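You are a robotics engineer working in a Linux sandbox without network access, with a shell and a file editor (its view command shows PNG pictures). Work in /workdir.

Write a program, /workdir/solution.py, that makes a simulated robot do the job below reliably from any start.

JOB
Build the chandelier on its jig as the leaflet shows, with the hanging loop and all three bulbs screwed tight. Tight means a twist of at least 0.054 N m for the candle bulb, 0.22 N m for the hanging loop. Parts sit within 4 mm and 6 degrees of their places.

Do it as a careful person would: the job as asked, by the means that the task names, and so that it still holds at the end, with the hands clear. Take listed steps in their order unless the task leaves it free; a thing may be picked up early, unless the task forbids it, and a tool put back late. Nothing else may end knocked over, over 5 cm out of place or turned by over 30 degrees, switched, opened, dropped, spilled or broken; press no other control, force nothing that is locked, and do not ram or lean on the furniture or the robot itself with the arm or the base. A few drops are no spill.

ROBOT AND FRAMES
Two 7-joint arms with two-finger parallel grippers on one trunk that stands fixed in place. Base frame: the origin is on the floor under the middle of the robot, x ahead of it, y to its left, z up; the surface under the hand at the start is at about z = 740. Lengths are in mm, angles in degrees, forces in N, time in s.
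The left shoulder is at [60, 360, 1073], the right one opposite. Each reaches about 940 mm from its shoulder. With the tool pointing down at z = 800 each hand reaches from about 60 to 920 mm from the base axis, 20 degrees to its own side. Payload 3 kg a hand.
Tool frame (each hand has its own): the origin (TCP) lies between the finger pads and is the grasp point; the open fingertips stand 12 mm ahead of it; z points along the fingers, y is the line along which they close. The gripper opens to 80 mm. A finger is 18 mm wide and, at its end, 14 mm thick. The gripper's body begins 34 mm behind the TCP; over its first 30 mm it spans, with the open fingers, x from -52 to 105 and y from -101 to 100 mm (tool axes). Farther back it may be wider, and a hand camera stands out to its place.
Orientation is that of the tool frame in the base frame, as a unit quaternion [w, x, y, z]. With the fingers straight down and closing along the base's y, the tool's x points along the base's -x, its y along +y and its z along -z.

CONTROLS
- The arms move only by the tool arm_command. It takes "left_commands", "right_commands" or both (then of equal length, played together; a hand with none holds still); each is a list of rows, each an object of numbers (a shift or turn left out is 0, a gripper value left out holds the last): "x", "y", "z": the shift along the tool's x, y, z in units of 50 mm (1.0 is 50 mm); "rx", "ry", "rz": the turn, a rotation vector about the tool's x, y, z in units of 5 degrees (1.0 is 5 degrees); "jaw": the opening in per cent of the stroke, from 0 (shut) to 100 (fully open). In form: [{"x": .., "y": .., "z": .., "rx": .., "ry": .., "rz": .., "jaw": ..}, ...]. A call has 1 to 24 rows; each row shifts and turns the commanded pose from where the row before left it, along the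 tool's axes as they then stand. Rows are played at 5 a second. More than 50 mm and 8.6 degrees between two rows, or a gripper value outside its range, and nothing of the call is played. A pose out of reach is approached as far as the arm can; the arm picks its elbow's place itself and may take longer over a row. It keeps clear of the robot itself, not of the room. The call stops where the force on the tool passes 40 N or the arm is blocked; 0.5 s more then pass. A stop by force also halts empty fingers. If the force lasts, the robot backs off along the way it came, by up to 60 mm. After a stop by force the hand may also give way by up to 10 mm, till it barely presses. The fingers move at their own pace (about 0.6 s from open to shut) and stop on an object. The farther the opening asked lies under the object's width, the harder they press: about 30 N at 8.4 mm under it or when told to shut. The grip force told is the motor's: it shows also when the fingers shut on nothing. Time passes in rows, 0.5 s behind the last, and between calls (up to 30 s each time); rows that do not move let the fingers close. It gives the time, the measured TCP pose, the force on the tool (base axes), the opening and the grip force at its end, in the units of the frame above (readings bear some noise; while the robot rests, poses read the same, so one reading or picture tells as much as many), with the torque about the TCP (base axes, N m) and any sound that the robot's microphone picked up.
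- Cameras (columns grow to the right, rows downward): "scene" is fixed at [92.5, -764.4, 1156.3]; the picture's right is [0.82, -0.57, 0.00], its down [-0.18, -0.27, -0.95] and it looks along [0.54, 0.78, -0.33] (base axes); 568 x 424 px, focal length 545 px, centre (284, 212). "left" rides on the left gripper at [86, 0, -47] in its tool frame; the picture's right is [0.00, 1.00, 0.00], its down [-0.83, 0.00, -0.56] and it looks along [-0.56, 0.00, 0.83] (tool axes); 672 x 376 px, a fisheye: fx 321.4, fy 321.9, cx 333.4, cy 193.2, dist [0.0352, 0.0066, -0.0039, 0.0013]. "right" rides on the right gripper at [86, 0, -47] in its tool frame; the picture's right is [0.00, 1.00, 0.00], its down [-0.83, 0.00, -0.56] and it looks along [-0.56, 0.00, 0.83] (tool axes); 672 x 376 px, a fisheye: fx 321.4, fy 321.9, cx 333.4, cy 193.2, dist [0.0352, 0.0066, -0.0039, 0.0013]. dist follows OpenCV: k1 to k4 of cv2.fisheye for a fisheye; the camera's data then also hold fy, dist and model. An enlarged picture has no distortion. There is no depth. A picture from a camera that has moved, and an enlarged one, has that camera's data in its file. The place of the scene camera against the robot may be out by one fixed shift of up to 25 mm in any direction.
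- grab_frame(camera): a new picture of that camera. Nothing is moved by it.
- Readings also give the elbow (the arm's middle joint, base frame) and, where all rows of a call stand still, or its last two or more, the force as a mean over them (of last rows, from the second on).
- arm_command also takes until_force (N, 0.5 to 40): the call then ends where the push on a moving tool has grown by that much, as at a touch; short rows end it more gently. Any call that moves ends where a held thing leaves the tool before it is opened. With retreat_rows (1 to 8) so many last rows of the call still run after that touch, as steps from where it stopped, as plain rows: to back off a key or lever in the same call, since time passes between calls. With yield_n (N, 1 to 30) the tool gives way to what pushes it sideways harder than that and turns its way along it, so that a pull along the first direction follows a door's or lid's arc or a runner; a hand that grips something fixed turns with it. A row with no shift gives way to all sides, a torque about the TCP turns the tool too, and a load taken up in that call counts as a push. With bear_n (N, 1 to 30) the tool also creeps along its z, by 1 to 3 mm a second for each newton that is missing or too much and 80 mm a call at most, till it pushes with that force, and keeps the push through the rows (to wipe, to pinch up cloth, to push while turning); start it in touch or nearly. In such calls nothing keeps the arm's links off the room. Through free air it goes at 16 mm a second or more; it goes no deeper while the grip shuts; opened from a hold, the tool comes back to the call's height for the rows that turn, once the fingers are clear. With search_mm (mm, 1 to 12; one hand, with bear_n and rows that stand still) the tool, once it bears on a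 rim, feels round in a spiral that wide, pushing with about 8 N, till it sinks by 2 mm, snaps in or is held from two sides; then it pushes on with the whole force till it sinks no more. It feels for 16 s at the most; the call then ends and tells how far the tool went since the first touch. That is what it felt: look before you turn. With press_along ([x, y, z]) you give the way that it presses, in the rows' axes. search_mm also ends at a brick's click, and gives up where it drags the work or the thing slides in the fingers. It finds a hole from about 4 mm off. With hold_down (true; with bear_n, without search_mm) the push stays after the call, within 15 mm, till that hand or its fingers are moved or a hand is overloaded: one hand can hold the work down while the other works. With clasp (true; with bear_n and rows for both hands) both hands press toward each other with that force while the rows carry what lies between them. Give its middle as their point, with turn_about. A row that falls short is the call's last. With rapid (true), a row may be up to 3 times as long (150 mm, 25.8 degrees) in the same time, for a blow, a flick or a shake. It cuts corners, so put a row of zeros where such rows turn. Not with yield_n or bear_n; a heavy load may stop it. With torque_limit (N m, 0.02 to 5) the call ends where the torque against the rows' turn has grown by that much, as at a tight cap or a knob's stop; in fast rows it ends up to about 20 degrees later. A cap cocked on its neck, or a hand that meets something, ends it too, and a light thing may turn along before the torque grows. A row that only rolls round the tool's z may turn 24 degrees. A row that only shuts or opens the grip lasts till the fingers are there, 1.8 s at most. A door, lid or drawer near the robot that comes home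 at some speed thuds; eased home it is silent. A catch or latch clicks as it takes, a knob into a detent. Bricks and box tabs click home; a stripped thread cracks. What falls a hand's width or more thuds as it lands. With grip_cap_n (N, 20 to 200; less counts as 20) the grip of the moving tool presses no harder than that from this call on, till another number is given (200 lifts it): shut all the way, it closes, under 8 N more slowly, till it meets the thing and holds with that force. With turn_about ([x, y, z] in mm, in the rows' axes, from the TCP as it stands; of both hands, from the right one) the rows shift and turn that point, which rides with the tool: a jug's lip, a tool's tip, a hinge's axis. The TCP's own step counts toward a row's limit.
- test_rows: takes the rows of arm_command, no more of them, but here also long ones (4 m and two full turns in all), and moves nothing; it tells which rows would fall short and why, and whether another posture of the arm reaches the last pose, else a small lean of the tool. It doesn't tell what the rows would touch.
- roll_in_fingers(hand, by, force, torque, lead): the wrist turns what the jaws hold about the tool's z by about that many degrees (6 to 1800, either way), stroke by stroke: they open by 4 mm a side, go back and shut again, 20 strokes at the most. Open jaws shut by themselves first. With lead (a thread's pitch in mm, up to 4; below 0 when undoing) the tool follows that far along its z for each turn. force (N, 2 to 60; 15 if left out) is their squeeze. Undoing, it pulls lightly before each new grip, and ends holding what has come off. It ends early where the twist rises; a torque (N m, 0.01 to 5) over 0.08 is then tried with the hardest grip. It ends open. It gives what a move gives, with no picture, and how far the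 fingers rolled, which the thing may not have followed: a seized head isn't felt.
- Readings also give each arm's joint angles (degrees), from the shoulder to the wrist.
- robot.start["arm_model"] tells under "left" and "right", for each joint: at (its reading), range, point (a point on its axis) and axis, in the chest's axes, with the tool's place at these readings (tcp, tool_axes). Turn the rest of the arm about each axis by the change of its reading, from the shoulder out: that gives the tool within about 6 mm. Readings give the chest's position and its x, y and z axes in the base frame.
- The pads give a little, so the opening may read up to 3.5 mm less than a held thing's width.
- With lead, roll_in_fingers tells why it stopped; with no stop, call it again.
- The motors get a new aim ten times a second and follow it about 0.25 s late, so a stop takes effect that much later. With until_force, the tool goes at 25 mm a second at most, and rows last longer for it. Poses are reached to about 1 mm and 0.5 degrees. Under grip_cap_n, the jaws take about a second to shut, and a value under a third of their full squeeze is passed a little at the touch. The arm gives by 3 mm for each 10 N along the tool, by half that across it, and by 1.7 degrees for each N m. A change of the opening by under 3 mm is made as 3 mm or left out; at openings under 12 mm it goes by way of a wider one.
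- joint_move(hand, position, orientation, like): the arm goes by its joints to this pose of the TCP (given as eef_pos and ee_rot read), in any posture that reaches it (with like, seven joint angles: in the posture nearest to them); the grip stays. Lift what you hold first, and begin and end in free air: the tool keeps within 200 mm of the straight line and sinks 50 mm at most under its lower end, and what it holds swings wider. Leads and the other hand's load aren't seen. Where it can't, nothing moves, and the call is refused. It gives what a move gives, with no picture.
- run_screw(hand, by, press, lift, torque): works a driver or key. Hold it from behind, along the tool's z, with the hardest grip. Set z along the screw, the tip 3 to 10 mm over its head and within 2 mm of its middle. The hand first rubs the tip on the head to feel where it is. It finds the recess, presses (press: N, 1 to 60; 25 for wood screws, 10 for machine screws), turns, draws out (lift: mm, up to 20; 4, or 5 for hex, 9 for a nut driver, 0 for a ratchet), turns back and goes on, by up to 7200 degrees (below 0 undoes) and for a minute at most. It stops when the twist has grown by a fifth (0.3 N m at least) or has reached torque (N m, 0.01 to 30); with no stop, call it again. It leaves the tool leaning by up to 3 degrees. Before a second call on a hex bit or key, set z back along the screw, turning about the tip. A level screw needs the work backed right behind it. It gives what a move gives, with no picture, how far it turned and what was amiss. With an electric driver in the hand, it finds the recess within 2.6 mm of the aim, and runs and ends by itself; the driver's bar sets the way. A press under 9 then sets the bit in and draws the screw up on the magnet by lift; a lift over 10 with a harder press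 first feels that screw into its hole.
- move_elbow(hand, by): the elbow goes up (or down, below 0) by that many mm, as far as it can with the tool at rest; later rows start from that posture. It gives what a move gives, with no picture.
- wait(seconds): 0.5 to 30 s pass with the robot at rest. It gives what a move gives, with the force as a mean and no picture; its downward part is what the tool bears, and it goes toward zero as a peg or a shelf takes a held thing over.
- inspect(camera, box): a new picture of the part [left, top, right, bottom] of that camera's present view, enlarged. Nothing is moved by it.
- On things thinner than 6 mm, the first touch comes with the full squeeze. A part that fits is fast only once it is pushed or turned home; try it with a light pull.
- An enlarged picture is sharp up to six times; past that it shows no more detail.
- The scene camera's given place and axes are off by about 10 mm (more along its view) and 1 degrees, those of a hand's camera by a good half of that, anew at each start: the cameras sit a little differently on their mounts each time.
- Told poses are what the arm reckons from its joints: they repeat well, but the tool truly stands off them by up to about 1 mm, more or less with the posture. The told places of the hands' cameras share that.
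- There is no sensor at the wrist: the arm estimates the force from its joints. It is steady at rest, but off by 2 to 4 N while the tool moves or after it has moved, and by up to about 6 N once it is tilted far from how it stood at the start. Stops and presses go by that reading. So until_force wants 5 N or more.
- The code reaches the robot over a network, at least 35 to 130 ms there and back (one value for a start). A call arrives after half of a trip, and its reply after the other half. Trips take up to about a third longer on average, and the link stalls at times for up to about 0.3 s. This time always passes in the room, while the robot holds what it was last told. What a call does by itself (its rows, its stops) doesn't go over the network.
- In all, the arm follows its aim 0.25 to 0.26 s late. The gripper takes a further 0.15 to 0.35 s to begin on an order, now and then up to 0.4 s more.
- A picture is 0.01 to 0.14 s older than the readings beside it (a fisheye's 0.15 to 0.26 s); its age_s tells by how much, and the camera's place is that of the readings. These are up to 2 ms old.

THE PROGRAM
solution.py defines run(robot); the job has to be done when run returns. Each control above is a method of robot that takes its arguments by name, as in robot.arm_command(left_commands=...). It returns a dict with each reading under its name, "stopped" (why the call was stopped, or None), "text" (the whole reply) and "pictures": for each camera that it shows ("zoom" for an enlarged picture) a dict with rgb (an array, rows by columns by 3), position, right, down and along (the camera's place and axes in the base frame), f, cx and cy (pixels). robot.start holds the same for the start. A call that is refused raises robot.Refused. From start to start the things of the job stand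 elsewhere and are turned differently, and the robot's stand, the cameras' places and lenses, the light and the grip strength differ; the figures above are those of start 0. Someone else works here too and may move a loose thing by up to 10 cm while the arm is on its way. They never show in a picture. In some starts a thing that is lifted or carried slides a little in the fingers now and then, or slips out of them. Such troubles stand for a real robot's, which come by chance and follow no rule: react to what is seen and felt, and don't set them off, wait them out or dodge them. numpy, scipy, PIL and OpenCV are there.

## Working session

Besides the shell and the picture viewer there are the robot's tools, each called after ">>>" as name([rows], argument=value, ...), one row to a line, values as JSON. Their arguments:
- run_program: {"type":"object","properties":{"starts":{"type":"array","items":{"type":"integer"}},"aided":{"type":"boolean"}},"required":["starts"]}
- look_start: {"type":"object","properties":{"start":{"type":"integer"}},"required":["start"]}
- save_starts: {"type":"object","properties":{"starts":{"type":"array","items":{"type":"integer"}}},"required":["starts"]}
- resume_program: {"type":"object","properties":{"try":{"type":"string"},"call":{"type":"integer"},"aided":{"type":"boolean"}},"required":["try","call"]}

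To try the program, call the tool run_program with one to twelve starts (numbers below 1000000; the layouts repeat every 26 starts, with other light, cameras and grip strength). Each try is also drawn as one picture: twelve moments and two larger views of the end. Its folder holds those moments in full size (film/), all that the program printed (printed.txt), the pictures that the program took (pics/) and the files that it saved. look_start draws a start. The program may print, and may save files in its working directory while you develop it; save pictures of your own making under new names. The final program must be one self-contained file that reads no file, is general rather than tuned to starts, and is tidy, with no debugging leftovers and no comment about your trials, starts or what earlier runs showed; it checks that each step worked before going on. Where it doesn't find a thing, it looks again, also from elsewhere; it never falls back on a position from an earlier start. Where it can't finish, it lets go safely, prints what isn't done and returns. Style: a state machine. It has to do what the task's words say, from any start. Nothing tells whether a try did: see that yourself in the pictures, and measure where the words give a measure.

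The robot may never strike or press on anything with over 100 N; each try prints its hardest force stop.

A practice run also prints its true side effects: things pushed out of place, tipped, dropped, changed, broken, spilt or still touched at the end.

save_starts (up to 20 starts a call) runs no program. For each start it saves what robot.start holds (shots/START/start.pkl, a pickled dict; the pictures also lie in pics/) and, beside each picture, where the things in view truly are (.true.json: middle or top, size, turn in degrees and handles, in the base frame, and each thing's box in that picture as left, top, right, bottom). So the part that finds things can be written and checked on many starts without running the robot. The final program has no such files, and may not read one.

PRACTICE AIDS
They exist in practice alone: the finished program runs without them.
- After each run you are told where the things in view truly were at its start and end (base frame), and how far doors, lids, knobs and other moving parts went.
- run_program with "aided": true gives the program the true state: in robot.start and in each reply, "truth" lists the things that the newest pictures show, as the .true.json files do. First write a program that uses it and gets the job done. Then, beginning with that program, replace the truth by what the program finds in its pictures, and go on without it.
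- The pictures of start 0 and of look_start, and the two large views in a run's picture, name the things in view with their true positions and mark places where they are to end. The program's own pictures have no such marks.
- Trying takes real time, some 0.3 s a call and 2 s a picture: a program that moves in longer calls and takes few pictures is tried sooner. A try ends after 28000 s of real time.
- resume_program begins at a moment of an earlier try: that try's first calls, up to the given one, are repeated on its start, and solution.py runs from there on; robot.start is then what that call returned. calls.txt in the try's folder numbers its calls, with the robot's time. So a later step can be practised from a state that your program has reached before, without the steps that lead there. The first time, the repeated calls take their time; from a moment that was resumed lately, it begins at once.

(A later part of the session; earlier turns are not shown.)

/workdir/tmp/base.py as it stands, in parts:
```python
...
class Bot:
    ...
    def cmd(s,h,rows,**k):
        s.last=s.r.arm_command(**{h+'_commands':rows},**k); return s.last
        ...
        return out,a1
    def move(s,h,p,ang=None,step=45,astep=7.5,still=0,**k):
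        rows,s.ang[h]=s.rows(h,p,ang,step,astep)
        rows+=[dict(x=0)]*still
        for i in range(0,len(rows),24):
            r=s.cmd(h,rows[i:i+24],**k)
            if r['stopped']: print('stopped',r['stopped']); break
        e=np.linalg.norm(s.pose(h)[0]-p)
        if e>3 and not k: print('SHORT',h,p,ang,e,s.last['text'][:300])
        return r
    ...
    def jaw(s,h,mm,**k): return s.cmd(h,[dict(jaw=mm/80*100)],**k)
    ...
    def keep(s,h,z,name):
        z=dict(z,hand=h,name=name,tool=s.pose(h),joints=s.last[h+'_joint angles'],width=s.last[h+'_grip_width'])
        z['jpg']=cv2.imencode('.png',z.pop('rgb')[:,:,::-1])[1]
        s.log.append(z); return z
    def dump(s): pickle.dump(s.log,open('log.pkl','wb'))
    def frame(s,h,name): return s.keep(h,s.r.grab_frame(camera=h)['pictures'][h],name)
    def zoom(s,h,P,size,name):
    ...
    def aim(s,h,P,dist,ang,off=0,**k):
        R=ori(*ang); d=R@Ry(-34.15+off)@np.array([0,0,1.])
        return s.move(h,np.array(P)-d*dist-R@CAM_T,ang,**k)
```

```bash
cd /workdir/runs; ls -l --time-style=full-iso 00[789]*/log.pkl; cat 007*/printed.txt
```

```text
-rw-r--r-- 1 agent agent 8214835 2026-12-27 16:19:18.102369615 +0000 007_start0/log.pkl
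-rw-r--r-- 1 agent agent 8128985 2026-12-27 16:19:12.202215499 +0000 007_start13/log.pkl
4.6 [0.4 0.4 0.1] [-0.21 -0.08 -0.01]
5.7 [0.6 0.2 0.1] [-0.3  -0.07  0.25] [-0.7, 0.9, -0.1]
6.9 [0.6 0.2 0.1] [-0.3  -0.07  0.25] [-0.7, 1.0, 0.0]
8.0 [0.6 0.2 0.1] [-0.3  -0.07  0.25] [-0.5, 0.9, -0.1]
zero 8.8 [0.6 0.2 0.1] [-0.3  -0.07  0.25] [-0.7, 1.0, 0.0]
zero 9.7 [0.6 0.2 0.1] [-0.3  -0.07  0.25] [-0.6, 0.9, -0.1]
corr 10.5 [-0.1 -0.5 -0.1] [ 0.52  0.09 -0.42] [-2.3, 1.1, 1.3]
corr 11.3 [0.6 0.4 0.1] [-0.3  -0.07  0.25] [-0.5, 1.5, 0.0]
corr 12.2 [-1.   0.   0.1] [-0.2  -0.09  0.13] [-1.0, 0.4, -1.5]
corr 13.0 [0.  0.1 0. ] [ 0.28  0.02 -0.16] [-0.5, -1.2, 0.0]
0.2 13.8 [0.1 0.2 0.1] [ 0.28  0.02 -0.16] [-0.3, -1.0, 0.2]
0.2 14.7 [0.1 0.2 0.1] [ 0.28  0.02 -0.16] [-0.4, -1.2, -0.1]
0.2 15.5 [0.1 0.2 0.1] [ 0.28  0.02 -0.16] [-0.4, -1.1, 0.1]
0.2 16.3 [0.1 0.2 0.1] [ 0.28  0.02 -0.16] [-0.4, -1.0, 0.0]
0.2 17.1 [-0.4  0.6  0. ] [ 0.28  0.02 -0.16] [0.0, 0.6, 0.6]
(180, 0) [537.7, 49.2, 1042.8] [15.9, 5.6, 17.6, 116.1, -1.9, 58.7, 34.2] 19.2
(250, 20) [562.3, 28.6, 1025.9] [15.3, 10.6, 14.0, 113.8, 21.5, 54.3, 86.6] 22.6
(180, 30) [594.1, 50.2, 1025.5] [12.5, 34.0, 18.2, 76.7, 4.5, 97.0, 29.8] 25.8
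(90, 20) [570.9, 73.5, 1025.5] [9.8, 17.2, 27.2, 103.4, -24.7, 75.5, -43.8] 29.6
(0, 30) [544.7, 49.8, 1025.5] [3.9, -0.1, 29.5, 133.4, -38.4, 26.1, -114.8] 33.4
(0, 10) [550.7, 50.0, 1043.9] [4.0, 3.8, 29.9, 120.9, -10.1, 48.2, -139.9] 35.1
(60, 45) [522.3, -32.2, 1009.8] [27.7, 26.2, 29.5, 98.1, -51.6, 87.7, -46.6] 38.3
SHORT left [350, 500, 1100] (180, 0) 3.5749125863439275 time: 42.7
left_eef_pos: [352.5, 501.3, 1102.2]
left_ee_rot: [0.0, 0.002, 1.0, -0.002]
left_force: [0.4, -0.3, -1.0]
left_moment: [-0.02, -0.05, -0.01]
left_grip_width: 79.9
left_finger_force: 0.1
left_joint angles: [-18.1, -42.6, -6.7, 152.1, -4.6, 70.5, -21.7]
left_elbow: [-89.0, 320.8, 1361.1]
ri
(180, 0) [537.7, 49.9, 1042.8] [20.4, 16.5, 22.4, 102.4, -7.0, 62.5, 45.2] 47.1
(110, 20) [561.6, 72.0, 1025.7] [21.2, 20.0, 17.2, 102.0, 16.5, 53.9, 98.0] 50.5
(180, 30) [595.1, 49.8, 1025.6] [20.0, 48.2, 22.9, 54.4, 1.6, 103.6, 39.5] 53.7
(270, 20) [569.8, 26.4, 1025.6] [17.4, 29.6, 30.7, 86.4, -28.2, 83.9, -36.4] 57.5
(360, 30) [544.9, 50.8, 1025.4] [5.5, 12.8, 39.0, 118.3, -48.4, 38.5, -102.6] 61.2
(360, 10) [551.6, 49.0, 1044.0] [-2.0, 19.0, 47.4, 106.4, -24.8, 55.5, -123.5] 63.0
(300, 45) [522.5, 133.1, 1009.0] [40.5, 42.9, 27.0, 71.5, -53.9, 99.5, -48.7] 66.2
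4.3 [ 0.  -0.2 -0.1] [-0.18  0.03 -0.01]
5.3 [0.3 0.6 0. ] [-0.18  0.03 -0.01] [-1.4, 0.9, 0.8]
6.3 [0.3 0.6 0. ] [-0.18  0.03 -0.01] [-1.5, 0.9, 0.7]
7.4 [0.3 0.6 0. ] [-0.18  0.03 -0.01] [-1.5, 1.1, 0.7]
zero 8.1 [0.3 0.6 0. ] [-0.18  0.03 -0.01] [-1.4, 1.0, 0.6]
zero 8.9 [0.3 0.6 0. ] [-0.18  0.03 -0.01] [-1.5, 1.0, 0.8]
corr 9.7 [-0.2 -0.4  0. ] [-0.18  0.03 -0.01] [-1.0, 0.8, 0.1]
corr 10.4 [-0.3  0.2  0.2] [ 0.41 -0.01  0.05] [-1.9, -0.9, 0.3]
corr 11.2 [-0.2  0.2  0.2] [ 0.41 -0.01  0.05] [-1.8, -1.0, 0.4]
corr 11.9 [ 0.8 -0.1  0.3] [-0.46 -0.14  0.03] [-1.8, -1.5, 0.3]
0.2 12.7 [ 0.7 -0.2  0.3] [-0.46 -0.14  0.03] [-2.0, -1.3, 0.2]
0.2 13.4 [ 0.7 -0.1  0.3] [-0.46 -0.14  0.03] [-1.8, -1.4, 0.3]
0.2 14.2 [-0.2  0.3  0.3] [-0.46 -0.14  0.03] [-1.6, -1.4, -0.2]
0.2 14.9 [-0.2  0.3  0.3] [-0.46 -0.14  0.03] [-1.7, -1.3, -0.1]
0.2 15.7 [-0.2  0.3  0.3] [-0.46 -0.14  0.03] [-1.7, -1.3, -0.1]
(180, 0) [487.3, -0.6, 1042.9] [20.4, 3.7, 20.1, 118.4, -1.7, 58.1, 41.3] 17.6
(250, 20) [512.3, -21.4, 1025.6] [19.5, 8.2, 16.8, 117.7, 21.9, 50.8, 92.8] 20.9
(180, 30) [544.9, 0.1, 1024.7] [15.7, 30.2, 20.2, 83.4, 7.0, 93.2, 34.1] 23.9
(90, 20) [519.6, 23.2, 1025.5] [14.2, 15.4, 29.3, 105.7, -22.4, 76.0, -38.0] 27.5
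(0, 30) [495.3, -0.4, 1026.2] [10.1, -1.4, 31.5, 133.6, -39.9, 30.5, -106.4] 31.1
(0, 10) [500.2, 0.3, 1043.2] [10.4, 1.9, 30.4, 122.9, -9.5, 48.4, -133.5] 32.8
(60, 45) [473.5, -82.8, 1009.0] [36.3, 29.0, 27.8, 93.4, -48.9, 92.8, -43.1] 35.8
(180, 0) [489.3, -0.6, 1043.4] [26.7, 3.7, 13.4, 118.2, -1.0, 58.2, 40.6] 43.4
(110, 20) [511.7, 21.9, 1026.0] [25.5, 7.9, 10.7, 117.7, 23.2, 51.1, 91.9] 46.6
(180, 30) [545.4, -0.2, 1025.4] [20.1, 29.3, 14.4, 83.6, 9.5, 93.0, 32.9] 49.6
(270, 20) [519.4, -22.9, 1025.6] [19.6, 15.0, 23.5, 105.4, -21.2, 76.2, -39.1] 53.2
(360, 30) [495.6, -0.5, 1025.2] [15.8, -1.3, 25.6, 133.8, -40.2, 30.1, -106.3] 56.9
(360, 10) [500.6, 0.4, 1044.3] [16.1, 1.7, 24.7, 122.8, -9.1, 48.3, -133.9] 58.5
(300, 45) [472.6, 81.9, 1009.5] [39.7, 28.0, 23.6, 93.7, -47.0, 91.9, -44.4] 61.5
3.4 [ 0.  -0.8 -0.1] [-0.14  0.26 -0.26]
4.5 [-0.1 -0.6 -0.1] [-0.02  0.22 -0.13] [1.6, -0.8, -0.2]
5.5 [-0.1 -0.6  0. ] [-0.02  0.22 -0.13] [1.6, -0.9, -0.1]
6.6 [-0.1 -0.6  0. ] [-0.02  0.22 -0.13] [1.7, -0.8, -0.2]
zero 7.4 [-0.1 -0.6  0. ] [-0.02  0.22 -0.13] [1.6, -0.9, -0.1]
zero 8.2 [-0.1 -0.6 -0.1] [-0.02  0.22 -0.13] [1.7, -0.9, -0.2]
corr 9.0 [0.3 0.6 0.2] [-0.13 -0.22 -0.03] [1.8, -0.1, 0.0]
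corr 9.8 [-0.5 -0.2  0.1] [-0.01  0.22 -0.02] [1.0, 0.0, -0.9]
corr 10.6 [-0.2 -0.3  0.2] [-0.01  0.22 -0.02] [1.0, -0.2, -0.9]
corr 11.4 [0.1 0.2 0. ] [ 0.29 -0.45  0.04] [0.1, -0.3, -1.3]
0.2 12.2 [0.1 0.2 0. ] [ 0.28 -0.45 -0.07] [0.3, -0.3, -1.3]
0.2 13.0 [0.1 0.2 0. ] [ 0.28 -0.45 -0.07] [0.2, -0.3, -1.2]
0.2 13.7 [0.1 0.2 0. ] [ 0.28 -0.45 -0.07] [0.1, -0.4, -1.1]
0.2 14.5 [0.1 0.2 0. ] [ 0.28 -0.45 -0.07] [0.0, -0.2, -1.2]
0.2 15.3 [-0.7  0.2  0. ] [ 0.28 -0.45 -0.07] [-0.5, -1.6, -1.0]
(180, 0) [439.8, -149.9, 1043.5] [37.4, 17.1, 17.7, 100.9, -5.8, 62.8, 57.3] 17.9
(250, 20) [461.7, -171.6, 1025.9] [37.5, 18.7, 13.2, 104.2, 17.7, 49.1, 108.9] 21.2
(180, 30) [495.6, -149.9, 1024.7] [30.0, 41.8, 20.7, 65.7, 8.5, 94.7, 47.6] 24.4
(90, 20) [469.6, -127.0, 1026.3] [31.8, 30.8, 28.4, 83.4, -24.4, 87.5, -26.3] 28.1
(0, 30) [445.0, -149.9, 1025.1] [22.9, 15.1, 36.8, 113.8, -49.2, 47.8, -90.2] 31.8
(0, 10) [450.8, -150.0, 1043.5] [16.4, 19.3, 42.2, 104.1, -24.8, 58.2, -111.4] 33.6
SHORT left [ 422.33 -232.57 1009.52] (60, 45) 10.133648162807482 time: 36.5
left_eef_pos: [426.0, -224.1, 1013.7]
left_ee_rot: [-0.158, 0.834, 0.424, 0.316]
left_force: [1.9, 1.3, -1.4]
left_moment: [0.05, 0.17, 0.15]
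left_grip_width: 79.9
left_finger_force: 0.0
left_joint angles: [54.2, 46.4, 23.7, 62.8, -49.0, 101.5, -48.8]
left_elbow: [198.1, 113.1, 1235.9]
le
(60, 45) [426.0, -224.1, 1013.7] [54.2, 46.4, 23.7, 62.8, -49.0, 101.5, -48.8] 36.5
Traceback (most recent call last):
  File "solution.py", line 82, in run
    b.move(h,[350,500 if h=='left' else -500,1100],(180,0))
    ~~~~~~^^^^^^^^^^^^^^^^^^^^^^^^^^^^^^^^^^^^^^^^^^^^^^^^^
  File "solution.py", line 37, in move
    r=s.cmd(h,rows[i:i+24],**k)
  File "solution.py", line 22, in cmd
    s.last=s.r.arm_command(**{h+'_commands':rows},**k); return s.last
           ~~~~~~~~~~~~~~~^^^^^^^^^^^^^^^^^^^^^^^^^^^^
Refused: row 1 steps farther than a row can; nothing moved
```

```bash
cd /workdir; cat > tmp/vw.py <<'E'
import numpy as np, cv2, pickle, math
from scipy.spatial.transform import Rotation as Rot
from scipy.optimize import least_squares
from scipy import ndimage as ndi
np.set_printoptions(suppress=True,precision=2,linewidth=180)
def load(f):
    L=pickle.load(open(f,'rb'))
    for z in L:
        if 'jpg' in z: z['rgb']=cv2.imdecode(z['jpg'],1)[:,:,::-1].copy()
    return L
def cam(z,d=np.zeros(6)):
    R=np.array([z['right'],z['down'],z['along']]).T
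    U,_,V=np.linalg.svd(R); R=U@V
    return np.array(z['position'])+R@d[:3], R@Rot.from_rotvec(np.radians(d[3:])).as_matrix()
def proj(z,P,d=np.zeros(6)):
    p,R=cam(z,d); c=(np.asarray(P,float)-p)@R
    if z.get('model')=='fisheye':
        r=np.hypot(c[...,0],c[...,1])+1e-9; th=np.arctan2(r,c[...,2]); k=z['dist']
        td=th*(1+k[0]*th**2+k[1]*th**4+k[2]*th**6+k[3]*th**8)
        return np.stack([z['cx']+z['f']*td*c[...,0]/r,z['cy']+z['fy']*td*c[...,1]/r],-1)
    return np.stack([z['cx']+z['f']*c[...,0]/c[...,2],z['cy']+z['f']*c[...,1]/c[...,2]],-1)
def ray(z,uv,d=np.zeros(6)):
    p,R=cam(z,d); uv=np.asarray(uv,float)
    v=np.stack([(uv[...,0]-z['cx'])/z['f'],(uv[...,1]-z['cy'])/z['f'],np.ones(uv.shape[:-1])],-1)@R.T
    return p,v/np.linalg.norm(v,axis=-1,keepdims=True)
def ortho(z,c,half,res,d=np.zeros(6),off=0.0):
    g=np.arange(-half,half+res/2,res); X,Y=np.meshgrid(g,g,indexing='ij')
    P=np.stack([c[0]+X,c[1]+Y,np.full_like(X,c[2])],-1)
    uv=proj(z,P,d).astype(np.float32)+np.float32(off)
    return cv2.remap(z['rgb'],uv[...,0],uv[...,1],cv2.INTER_LINEAR)
def mont(ims, cols, name):
    h=max(i.shape[0] for i in ims); w=max(i.shape[1] for i in ims)
    rows=(len(ims)+cols-1)//cols
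    M=np.zeros((rows*h,cols*w,3),np.uint8)
    for k,i in enumerate(ims):
        if i.ndim==2: i=np.dstack([i]*3)
        M[k//cols*h:k//cols*h+i.shape[0],k%cols*w:k%cols*w+i.shape[1]]=i
    cv2.imwrite(name,M[:,:,::-1])
E
cd tmp; python3 -c "
from vw import *
L=load('../runs/007_start0/log.pkl')
mont([ortho(z,[570,50,750],80,0.5) for z in L],5,'a.png')
"; rm -f ../runs/00[456]*/pics/*_zoom.png
```

```text
(no output)
```

View /workdir/tmp/a.png

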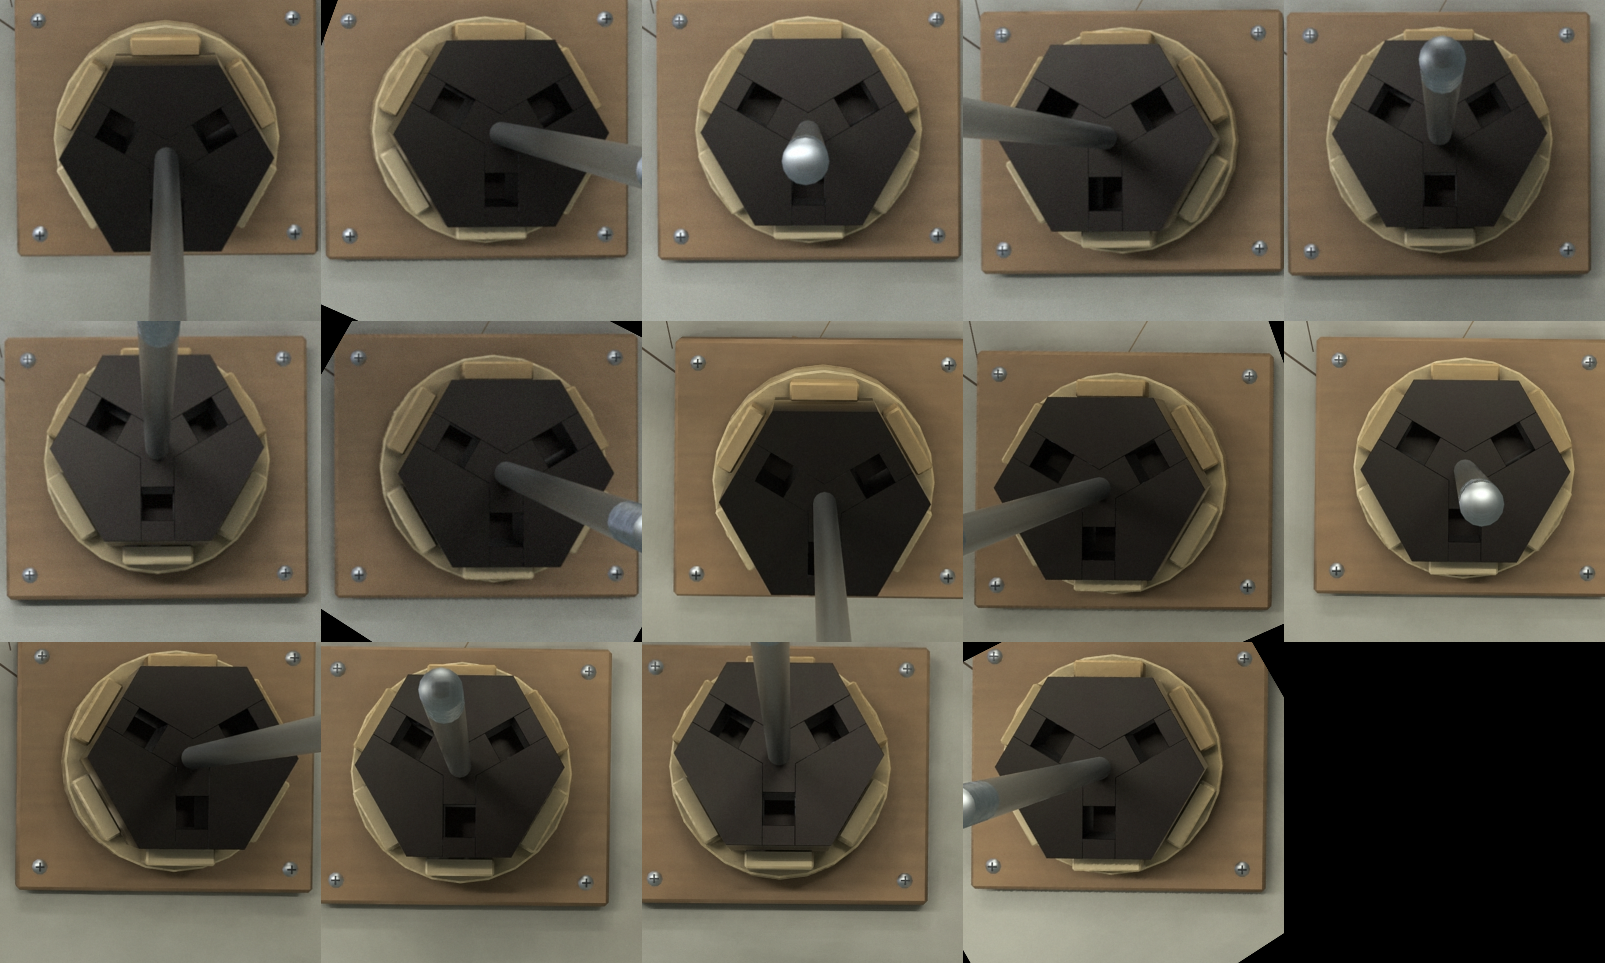

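```bash
cd /workdir/tmp; cat > cal1.py <<'E'
from vw import *
import sys
def screws(z,J):
    res=0.25; half=90
    o=ortho(z,J,half,res).astype(np.float32)
    o=cv2.GaussianBlur(o,(0,0),1.0)
    ch=(o[...,0]-o[...,2])/(o[...,0]+o[...,2]+10)
    g=np.arange(-32,33)*res; r=np.hypot(*np.meshgrid(g,g))
    kin=(r<3.2).astype(np.float32); kout=((r>4.8)&(r<7.5)).astype(np.float32)
    S=cv2.filter2D(ch,-1,kout/kout.sum()-kin/kin.sum())
    out=[]
    for sx,sy in ((-1,-1),(-1,1),(1,1),(1,-1)):
        i,j=int((half+sx*53)/res),int((half+sy*63)/res); w=int(16/res)
        W=S[i-w:i+w,j-w:j+w]; a,b=np.unravel_index(W.argmax(),W.shape); a+=i-w;b+=j-w
        c=np.array([a,b],float)
        for it in range(3):
            th=np.linspace(0,2*np.pi,48,endpoint=False); rr=np.arange(2,6.5,0.1)/res
            pr=ndi.map_coordinates(ch,[c[0]+np.outer(np.cos(th),rr),c[1]+np.outer(np.sin(th),rr)],order=1)
            lo=np.median(pr[:,:5]); hi=np.median(pr[:,-10:])
            rad=rr[0]+(1-np.clip((pr-lo)/(hi-lo),0,1)).sum(1)*(rr[1]-rr[0])
            A=np.c_[np.cos(th),np.sin(th),np.ones(48)]; x=np.linalg.lstsq(A,rad,rcond=None)[0]; c+=x[:2]
        P=np.array([J[0]+c[0]*res-half,J[1]+c[1]*res-half,J[2]])
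        out.append((proj(z,P),W.max(),x[2]*res))
    return out
def calib(L,J,verbose=True):
    res={}
    for h in ('left','right'):
        V=[z for z in L if z['hand']==h and z['name']=='cal']
        if not V: continue
        obs=[screws(z,J) for z in V]
        P0=np.array([[J[0]+sx*53,J[1]+sy*63,750] for sx,sy in ((-1,-1),(-1,1),(1,1),(1,-1))])
        def f(x):
            P=x[6:].reshape(4,3)
            return np.concatenate([((proj(z,P,x[:6])-[q[0] for q in o])*360/z['f']).ravel() for z,o in zip(V,obs)])
        s=least_squares(f,np.r_[np.zeros(6),P0.ravel()],loss='soft_l1',f_scale=0.3)
        P=s.x[6:].reshape(4,3)
        if verbose:
            print(h,s.x[:6],'rms',s.fun.std()); print(P.ravel(),P.mean(0)); 
            r=s.fun.reshape(len(V),4,2); print('view means',r.mean(1).ravel(),'within',(r-r.mean(1,keepdims=True)).std())
            p,R=cam(V[0],s.x[:6]); tp,tR=V[0]['tool']; print('cam in tool',tR.T@(p-tp), 'told',tR.T@(V[0]['position']-tp), (tR.T@R)[:,2]*100,'rad',np.mean([[q[2] for q in o] for o in obs]))
        res[h]=(s.x[:6],P)
    return res
if __name__=='__main__':
    calib(load('../runs/007_start0/log.pkl'),[570,50,750])
    calib(load('../runs/007_start13/log.pkl'),[520,0,750])
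E
python3 cal1.py
```

```text
left [ 0.67  3.62  5.38 -0.03 -0.57  0.2 ] rms 0.12593489108149677
[504.91 -12.83 751.99 504.64 113.11 751.81 610.57 113.16 751.54 610.77 -12.68 751.47] [557.72  50.19 751.7 ]
view means [-0.21 -0.05 -0.05  0.17  0.17 -0.07 -0.06 -0.04 -0.13 -0.07  0.21  0.06  0.1   0.03] within 0.04389948549956787
cam in tool [ 80.58   1.2  -45.24] told [ 86.59   0.53 -47.65] [-56.21  -1.01  82.7 ] rad 3.8213329914779885
right [-7.45  1.96 -3.14  0.72 -0.3  -0.76] rms 5.721574418024201
[506.96 -13.95 750.77 506.39 112.25 751.3  612.38 112.29 751.25 612.76 -13.16 751.22] [559.62  49.36 751.14]
view means [ 0.11 -0.    0.02 -0.01 -0.32  0.1   7.16  4.17 -0.05 -0.18 -0.16  0.    8.51  8.14] within 4.666657784199667
cam in tool [ 85.74  -8.05 -49.99] told [ 85.6  -0.6 -46.3] [-55.09  -0.47  83.45] rad 3.852268258978923
left [ 0.51  0.52 10.99  0.54  0.81  0.53] rms 0.23016835199585325
[457.11 -63.18 752.42 457.38  63.08 752.65 563.41  62.77 752.3  563.15 -63.3  752.46] [510.26  -0.16 752.46]
view means [-0.02 -0.07  0.19  0.21 -0.21  0.14  0.08 -0.1   0.22 -0.31  0.01  0.08 -0.32 -0.16] within 0.1473858071467816
cam in tool [ 78.69   1.29 -38.8 ] told [ 85.3   0.8 -47.6] [-55.47   1.31  83.2 ] rad 3.9460883070315633
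right [ 1.94  0.04  4.74 -0.13 -0.42 -0.15] rms 0.10668152920778966
[455.8  -64.12 749.66 455.86  62.96 749.52 562.66  62.81 749.19 562.67 -64.22 749.26] [509.25  -0.64 749.41]
view means [ 0.07 -0.13  0.   -0.07 -0.09  0.11 -0.06  0.1   0.18 -0.06 -0.07  0.14 -0.01 -0.07] within 0.05079463593334338
cam in tool [ 83.49   2.03 -42.32] told [ 86.19   0.1  -46.23] [-56.48  -0.96  82.52] rad 3.8222573448504726
```

```bash
cd /workdir; sed -i 's/astep=7.5,still=0/astep=7.0,still=0/' tmp/base.py; cat tmp/base.py > solution.py; cat >> solution.py <<'E'
def run(robot):
    b=Bot(robot)
    T=robot.start['truth']
    arm=[t for t in T if t['name']=='chandelier arm'][1]['centre']
    J=np.array([arm[0]-57,arm[1]-280,750.])
    b.move('right',[350,-500,1100],(180,0))
    for h,azs in (('left',[(180,25),(230,15),(90,20),(0,35),(0,10)]),('right',[(180,25),(130,15),(270,20),(360,35),(360,10)])):
        s=1 if h=='left' else -1
        for x,y in ((400,s*420),(400,s*200),(400,0)):
            b.aim(h,[x,y,740],400,(180,25),off=0,still=2)
            b.frame(h,'survey')
        for w in (20,80):
            b.jaw(h,w); b.cmd(h,[dict(x=0)]*2)
            b.keep(h,robot.inspect(camera=h,box=[150,260,520,376])['pictures']['zoom'],'fing')
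        for a in azs:
            b.aim(h,J,380,a,off=15 if a[1]<15 else 0,still=2)
            b.zoom(h,J,200,'cal')
        for x,y in ((750,0),(750,s*200),(750,s*420)):
            b.aim(h,[x if s<0 else x-50,y,740],400,(90-s*90+180*(s<0),34),off=0,still=2) if s<0 else b.aim(h,[x-100,y,740],400,(0,20),off=0,still=2)
            b.frame(h,'survey')
        b.move(h,[350,s*500,1100],(180,0))
    b.dump()
E
```

```text
(no output)
```

>>> run_program(starts=[0,10], aided=true)

```text
start 0: the program ran to its end; ended at 87 s after 61 calls; force stops 0; side effects: none; picture: runs/008_start0/film.png
truly, at the start (base frame, mm): chandelier arm middle [617.0, 260.0, 803.0], turned -180.0 degrees; brass cup middle [712.0, 140.0, 747.0], turned 62.0 degrees; candle sleeve middle [559.0, 208.0, 765.0], turned 173.0 degrees; glass shade middle [758.0, 26.0, 795.0], turned 4.0 degrees; chandelier arm middle [617.0, 330.0, 803.0], turned -180.0 degrees; brass cup middle [594.0, 505.0, 747.0], turned -76.0 degrees; candle sleeve middle [411.0, -19.0, 765.0], turned 6.0 degrees; glass shade middle [484.0, -97.0, 795.0], turned -119.0 degrees; chandelier arm middle [617.0, 400.0, 803.0], turned -180.0 degrees; brass cup middle [416.0, 482.0, 747.0], turned 149.0 degrees; candle sleeve middle [477.0, 330.0, 765.0], turned 36.0 degrees; glass shade middle [450.0, -208.0, 795.0], turned 84.0 degrees; hub cover middle [676.0, -363.0, 755.0], turned -179.0 degrees; stem column middle [374.0, -183.0, 777.0], turned -20.0 degrees; brass collar middle [614.0, -80.0, 752.0], turned 87.0 degrees; candle bulb middle [419.0, 96.0, 756.0], turned -26.0 degrees
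truly, at the end (base frame, mm): chandelier arm middle [617.0, 260.0, 803.0], turned -180.0 degrees; brass cup middle [712.0, 140.0, 747.0], turned 62.0 degrees; candle sleeve middle [559.0, 208.0, 765.0], turned 173.0 degrees; glass shade middle [758.0, 26.0, 795.0], turned 4.0 degrees; chandelier arm middle [617.0, 330.0, 803.0], turned -180.0 degrees; brass cup middle [594.0, 505.0, 747.0], turned -76.0 degrees; candle sleeve middle [411.0, -19.0, 765.0], turned 6.0 degrees; glass shade middle [484.0, -97.0, 795.0], turned -119.0 degrees; chandelier arm middle [617.0, 400.0, 803.0], turned -180.0 degrees; brass cup middle [416.0, 482.0, 747.0], turned 149.0 degrees; candle sleeve middle [477.0, 330.0, 765.0], turned 36.0 degrees; glass shade middle [450.0, -208.0, 795.0], turned 84.0 degrees; hub cover middle [676.0, -363.0, 755.0], turned -179.0 degrees; stem column middle [374.0, -183.0, 777.0], turned -20.0 degrees; brass collar middle [614.0, -80.0, 752.0], turned 87.0 degrees; candle bulb middle [419.0, 96.0, 756.0], turned -26.0 degrees

start 10: the program crashed; ended at 60 s after 50 calls; force stops 0; side effects: none; picture: runs/008_start10/film.png
truly, at the start (base frame, mm): chandelier arm middle [767.0, 310.0, 803.0], turned -180.0 degrees; brass cup middle [555.0, 45.0, 747.0], turned -118.0 degrees; candle sleeve middle [507.0, 252.0, 765.0], turned 84.0 degrees; glass shade middle [811.0, -108.0, 795.0], turned -159.0 degrees; chandelier arm middle [767.0, 380.0, 803.0], turned -180.0 degrees; brass cup middle [599.0, 373.0, 747.0], turned -106.0 degrees; candle sleeve middle [542.0, 201.0, 765.0], turned 26.0 degrees; glass shade middle [899.0, 82.0, 795.0], turned 12.0 degrees; chandelier arm middle [767.0, 450.0, 803.0], turned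 -180.0 degrees; brass cup middle [649.0, 248.0, 747.0], turned 137.0 degrees; candle sleeve middle [737.0, 231.0, 765.0], turned -6.0 degrees; glass shade middle [650.0, -230.0, 795.0], turned -47.0 degrees; hub cover middle [570.0, -80.0, 755.0], turned 63.0 degrees; stem column middle [812.0, -4.0, 777.0], turned -134.0 degrees; brass collar middle [545.0, -208.0, 752.0], turned -126.0 degrees; candle bulb middle [906.0, 162.0, 757.0], turned 115.0 degrees
truly, at the end (base frame, mm): chandelier arm middle [767.0, 310.0, 803.0], turned -180.0 degrees; brass cup middle [555.0, 45.0, 747.0], turned -118.0 degrees; candle sleeve middle [507.0, 252.0, 765.0], turned 84.0 degrees; glass shade middle [811.0, -108.0, 795.0], turned -159.0 degrees; chandelier arm middle [767.0, 380.0, 803.0], turned -180.0 degrees; brass cup middle [599.0, 373.0, 747.0], turned -106.0 degrees; candle sleeve middle [542.0, 201.0, 765.0], turned 26.0 degrees; glass shade middle [899.0, 82.0, 795.0], turned 12.0 degrees; chandelier arm middle [767.0, 450.0, 803.0], turned -180.0 degrees; brass cup middle [649.0, 248.0, 747.0], turned 137.0 degrees; candle sleeve middle [737.0, 231.0, 765.0], turned -6.0 degrees; glass shade middle [650.0, -230.0, 795.0], turned -47.0 degrees; hub cover middle [570.0, -80.0, 755.0], turned 63.0 degrees; stem column middle [812.0, -4.0, 777.0], turned -134.0 degrees; brass collar middle [545.0, -208.0, 752.0], turned -126.0 degrees; candle bulb middle [906.0, 162.0, 757.0], turned 115.0 degrees
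SHORT left [ 707.65  100.   1046.22] (180, 25) 7.90901774193304 time: 16.7
left_eef_pos: [700.0, 98.0, 1046.2]
left_ee_rot: [-0.215, 0.001, 0.977, -0.001]
left_force: [1.1, 0.1, 0.0]
left_moment: [0.03, 0.18, 0.11]
left_grip_width: 79.9
left_finger_force: 0.2
left_joint angles: [16.6, 62.2, 11.2, 22.4, 0.0, 118.7, 23.8]
left_elbow: [359.0, 254.2, 1149.2]
left ha
SHORT right [ 707.65  100.   1046.22] (180, 25) 95.3269645311327 time: 56.5
left_eef_pos: [350.2, 498.2, 1100.5]
left_ee_rot: [0.001, -0.001, 1.0, 0.002]
left_force: [0.6, 0.2, -0.1]
left_moment: [0.03, 0.01, 0.09]
left_grip_width: 79.9
left_finger_force: 0.1
left_joint angles: [-49.9, -46.4, 20.8, 152.6, 15.6, 72.3, -40.0]
left_elbow: [-31.0, 206.9, 1347.0]
righ
SHORT right [ 675.45  141.18 1041.31] (130, 15) 24.89257215896733 time: 58.6
left_eef_pos: [350.1, 498.1, 1100.5]
left_ee_rot: [0.001, -0.001, 1.0, 0.002]
left_force: [0.8, 0.6, 0.2]
left_moment: [-0.11, 0.14, 0.06]
left_grip_width: 79.9
left_finger_force: 0.0
left_joint angles: [-49.9, -46.4, 20.8, 152.6, 15.6, 72.3, -40.0]
left_elbow: [-31.0, 206.9, 1347.0]
righ
SHORT right [ 710.     71.84 1044.89] (270, 20) 65.37444987474981 time: 59.8
left_eef_pos: [350.3, 498.1, 1100.4]
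left_ee_rot: [0.001, 0.0, 1.0, 0.002]
left_force: [1.2, -0.8, -0.6]
left_moment: [0.06, 0.13, 0.02]
left_grip_width: 79.9
left_finger_force: 0.1
left_joint angles: [-49.9, -46.4, 20.8, 152.6, 15.6, 72.3, -40.0]
left_elbow: [-31.0, 206.9, 1347.0]
right_
Traceback (most recent call last):
  File "solution.py", line 80, in run
    b.aim(h,J,380,a,off=15 if a[1]<15 else 0,still=2)
    ~~~~~^^^^^^^^^^^^^^^^^^^^^^^^^^^^^^^^^^^^^^^^^^^^
  File "solution.py", line 64, in aim
    return s.move(h,np.array(P)-d*dist-R@CAM_T,ang,**k)
           ~~~~~~^^^^^^^^^^^^^^^^^^^^^^^^^^^^^^^^^^^^^^
  File "solution.py", line 37, in move
    r=s.cmd(h,rows[i:i+24],**k)
  File "solution.py", line 22, in cmd
    s.last=s.r.arm_command(**{h+'_commands':rows},**k); return s.last
           ~~~~~~~~~~~~~~~^^^^^^^^^^^^^^^^^^^^^^^^^^^^
Refused: row 1 steps farther than a row can; nothing moved
```

```bash
cd /workdir/tmp; python3 -c "
from vw import *
L=load('../runs/008_start0/log.pkl')
mont([z['rgb'] for z in L if z['name']=='survey'],3,'a.png')
mont([z['rgb'] for z in L if z['name']=='fing'],2,'b.png')
for z in L: print(z['hand'],z['name'],z['position'],z['tool'][0],z['f'])
"
```

```text
left survey [ 335.6  420.2 1135.9] [ 394.4  419.9 1056.4] 321.4
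left survey [ 334.9  199.8 1134.4] [ 393.8  199.4 1055.1] 321.4
left survey [ 335.2   -0.2 1134.6] [ 394.1   -0.3 1055. ] 321.4
left fing [ 335.2   -0.2 1134.6] [ 394.1   -0.1 1055.1] 467.9
left fing [ 335.3   -0.2 1134.6] [ 394.1   -0.1 1055.1] 467.9
left cal [ 499.2   50.6 1125.7] [ 557.7   50.2 1046. ] 1224.9
left cal [ 479.3  -44.7 1110.5] [ 525.7    8.4 1041.5] 1224.9
left cal [ 558.6  142.2 1120. ] [ 559.5   77.9 1045.7] 1232.9
left cal [ 553.2   51.  1130.9] [ 510.6   50.3 1042.9] 1224.9
left cal [ 619.6   49.3 1124.9] [ 544.5   49.2 1063. ] 1145.5
left survey [ 746.5    0.7 1128.7] [ 683.1    0.4 1054.3] 321.4
left survey [ 746.   200.7 1128.1] [ 682.3  199.9 1054.2] 321.4
left survey [ 745.6  421.  1128.2] [ 682.1  420.3 1054.2] 321.4
right survey [ 336.1 -420.6 1133. ] [ 394.1 -420.1 1055.5] 321.4
right survey [ 335.6 -201.5 1134.8] [ 393.2 -199.9 1056.9] 321.4
right survey [ 336.5   -0.3 1132.9] [ 394.3    0.  1055.4] 321.4
right fing [ 336.5   -0.4 1133. ] [ 394.4   -0.3 1055.4] 467.9
right fing [ 336.5   -0.4 1133. ] [ 394.3   -0.3 1055.4] 467.9
right cal [ 500.4   48.9 1124.1] [ 557.8   49.7 1046.3] 1224.9
right cal [ 479.6  145.2 1108.1] [ 525.    91.6 1041.7] 1225.8
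right cal [ 560.9  -42.7 1117.6] [ 560.6   22.  1045. ] 1224.9
right cal [ 554.1   48.9 1128.4] [ 510.9   49.6 1041.5] 1224.9
right cal [ 620.7   49.6 1123.6] [ 544.2   49.9 1063.9] 1143.0
right survey [ 749.7   -0.2 1139.5] [ 705.4    0.1 1053.6] 321.4
right survey [ 750.4 -201.  1138.6] [ 705.7 -200.  1053. ] 321.4
right survey [ 750.1 -420.  1139.4] [ 705.7 -419.7 1053.4] 321.4
```

View /workdir/tmp/a.png

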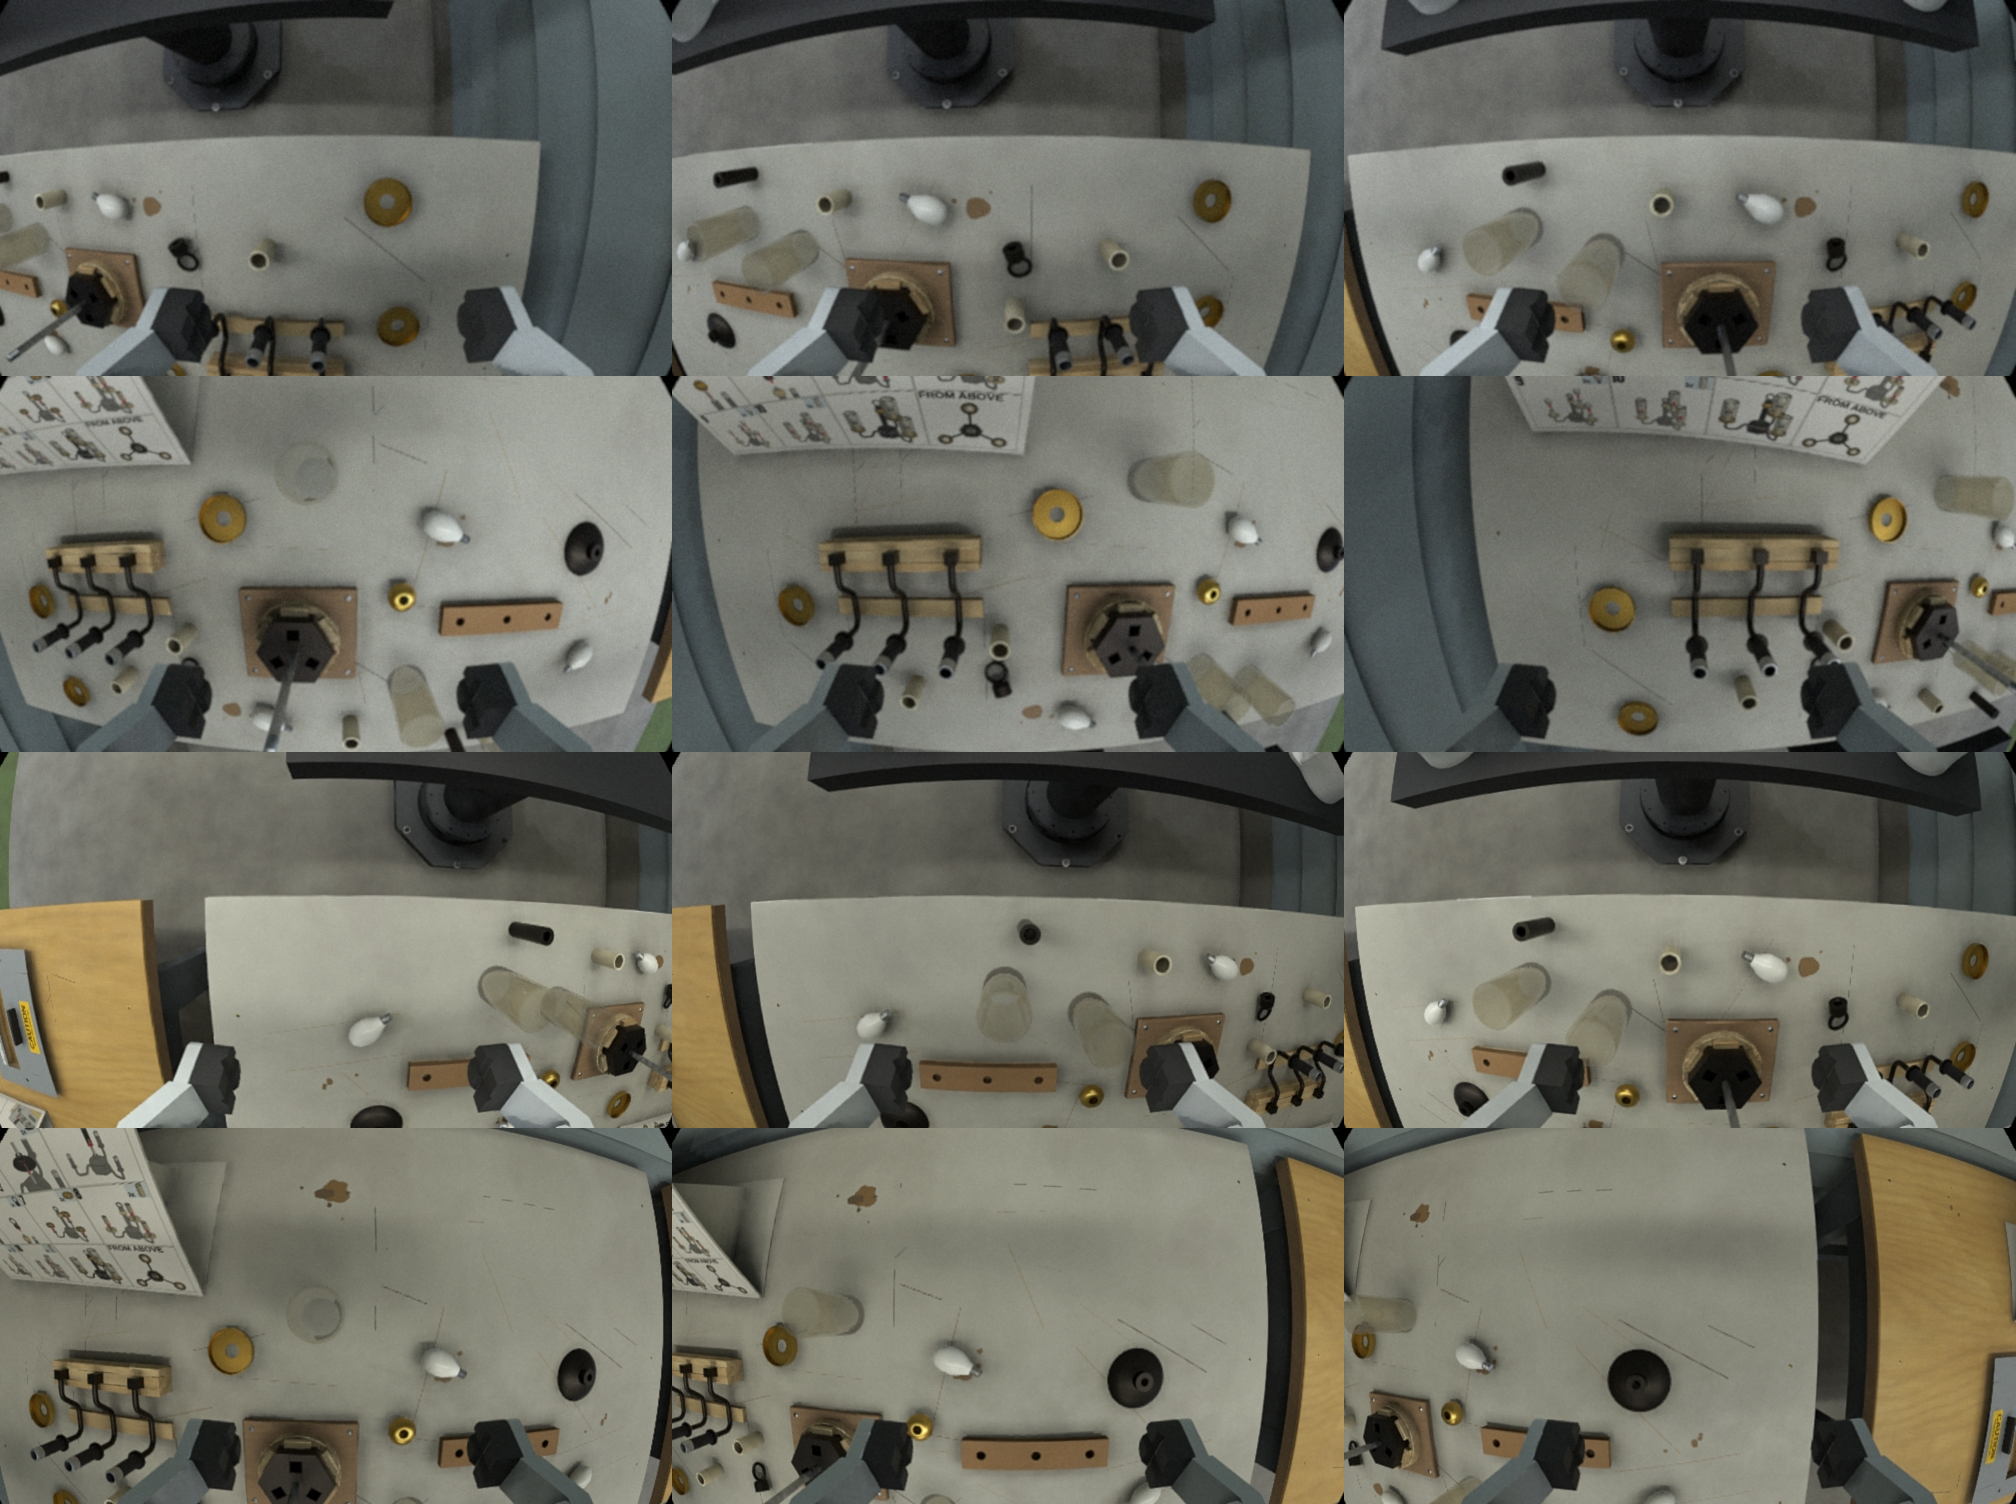

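```bash
cd /workdir/tmp; sed -i 's/w=int(16\/res)/w=int(22\/res)/' cal1.py; cat > cal2.py <<'E'
from cal1 import *
def calib2(L,J,zs=None):
    res={}
    for h in ('left','right'):
        V=[z for z in L if z['hand']==h and z['name']=='cal']
        obs=[screws(z,J) for z in V]
        S=np.array([[sx*53,sy*63,0] for sx,sy in ((-1,-1),(-1,1),(1,1),(1,-1))],float)
        def f(x):
            P=S@Rot.from_euler('z',x[9],degrees=True).as_matrix().T+x[6:9]
            r=np.concatenate([((proj(z,P,x[:6])-[q[0] for q in o])*360/z['f']).ravel() for z,o in zip(V,obs)])
            return np.r_[r,0 if zs is None else (x[8]-zs)*1]
        s=least_squares(f,np.r_[np.zeros(6),J,0],loss='soft_l1',f_scale=0.3)
        p,R=cam(V[0],s.x[:6]); tp,tR=V[0]['tool']
        print(h,s.x[:6],'jig',s.x[6:],'rms %.3f'%s.fun.std(),'cam in tool',tR.T@(p-tp))
        res[h]=s.x[:6]
    return res
if __name__=='__main__':
    A=load('../runs/007_start0/log.pkl');B=load('../runs/008_start0/log.pkl')
    calib2(A,[560,50,751]); calib2(B,[560,50,751]); r=calib2(A+B,[560,50,751]); pickle.dump(r,open('cal0.pkl','wb'))
    calib2(load('../runs/007_start13/log.pkl'),[510,0,751])
E
python3 cal2.py
cat > grid.py <<'E'
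from vw import *
def plane(z,d,O,ex,ey,xr,yr,res,step=10,gamma=0.6):
    gx=np.arange(xr[0],xr[1],res); gy=np.arange(yr[1],yr[0],-res)
    X,Y=np.meshgrid(gx,gy); P=np.array(O,float)+X[...,None]*np.array(ex,float)+Y[...,None]*np.array(ey,float)
    uv=proj(z,P,d).astype(np.float32)
    im=cv2.remap(z['rgb'],uv[...,0],uv[...,1],cv2.INTER_CUBIC)
    im=(255*(im/255.)**gamma).astype(np.uint8); ov=im.copy()
    for x in np.arange(math.ceil(xr[0]/step)*step,xr[1],step):
        u=int(round((x-xr[0])/res)); cv2.line(ov,(u,0),(u,im.shape[0]),(0,255,255),1); cv2.putText(im,'%g'%x,(u+2,12),0,0.4,(255,255,0),1); cv2.putText(ov,'%g'%x,(u+2,12),0,0.4,(255,255,0),1)
    for y in np.arange(math.ceil(yr[0]/step)*step,yr[1],step):
        v=int(round((yr[1]-y)/res)); cv2.line(ov,(0,v),(im.shape[1],v),(0,255,255),1); cv2.putText(im,'%g'%y,(2,v-2),0,0.4,(255,255,0),1); cv2.putText(ov,'%g'%y,(2,v-2),0,0.4,(255,255,0),1)
    return cv2.addWeighted(im,0.7,ov,0.3,0)
E
python3 -c "
from grid import *
c=pickle.load(open('cal0.pkl','rb'))
z=pickle.load(open('../runs/005_start0/arms_side.pkl','rb'))
a=plane(z,c['left'],[617,400,740],[-1,0,0],[0,0,1],(-90,80),(-5,130),0.15)
mont([a],1,'a.png')
"
```

```text
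left [ 0.67  3.61  5.2  -0.03 -0.57  0.19] jig [557.69  50.19 751.56   0.09] rms 0.137 cam in tool [ 80.69   1.2  -45.38]
right [-7.42  0.58 -3.06  0.53 -0.33 -0.67] jig [559.52  49.4  750.6    0.06] rms 0.156 cam in tool [ 86.83  -8.02 -49.15]
left [ 1.16  5.69  5.69  0.3  -0.63  0.26] jig [557.66  50.35 750.9    0.02] rms 2.803 cam in tool [ 78.76   1.68 -46.05]
right [-7.01  1.9  -3.41  0.71 -0.38 -0.68] jig [559.54  49.47 750.78   0.06] rms 0.472 cam in tool [ 85.4   -7.51 -49.87]
left [ 0.29  4.1   5.3   0.05 -0.5   0.26] jig [557.68  50.26 751.38   0.04] rms 1.834 cam in tool [ 80.22   0.81 -45.57]
right [-7.62  0.71 -3.2   0.54 -0.3  -0.65] jig [559.52  49.43 750.67   0.05] rms 0.336 cam in tool [ 86.81  -8.22 -49.34]
left [ 0.43  0.54 11.14  0.54  0.83  0.54] jig [510.25  -0.16 752.6   -0.12] rms 0.248 cam in tool [ 78.59   1.21 -38.69]
right [ 2.02  0.17  6.12 -0.12 -0.43 -0.16] jig [509.24  -0.6  750.71  -0.03] rms 0.183 cam in tool [ 82.61   2.11 -41.26]
```

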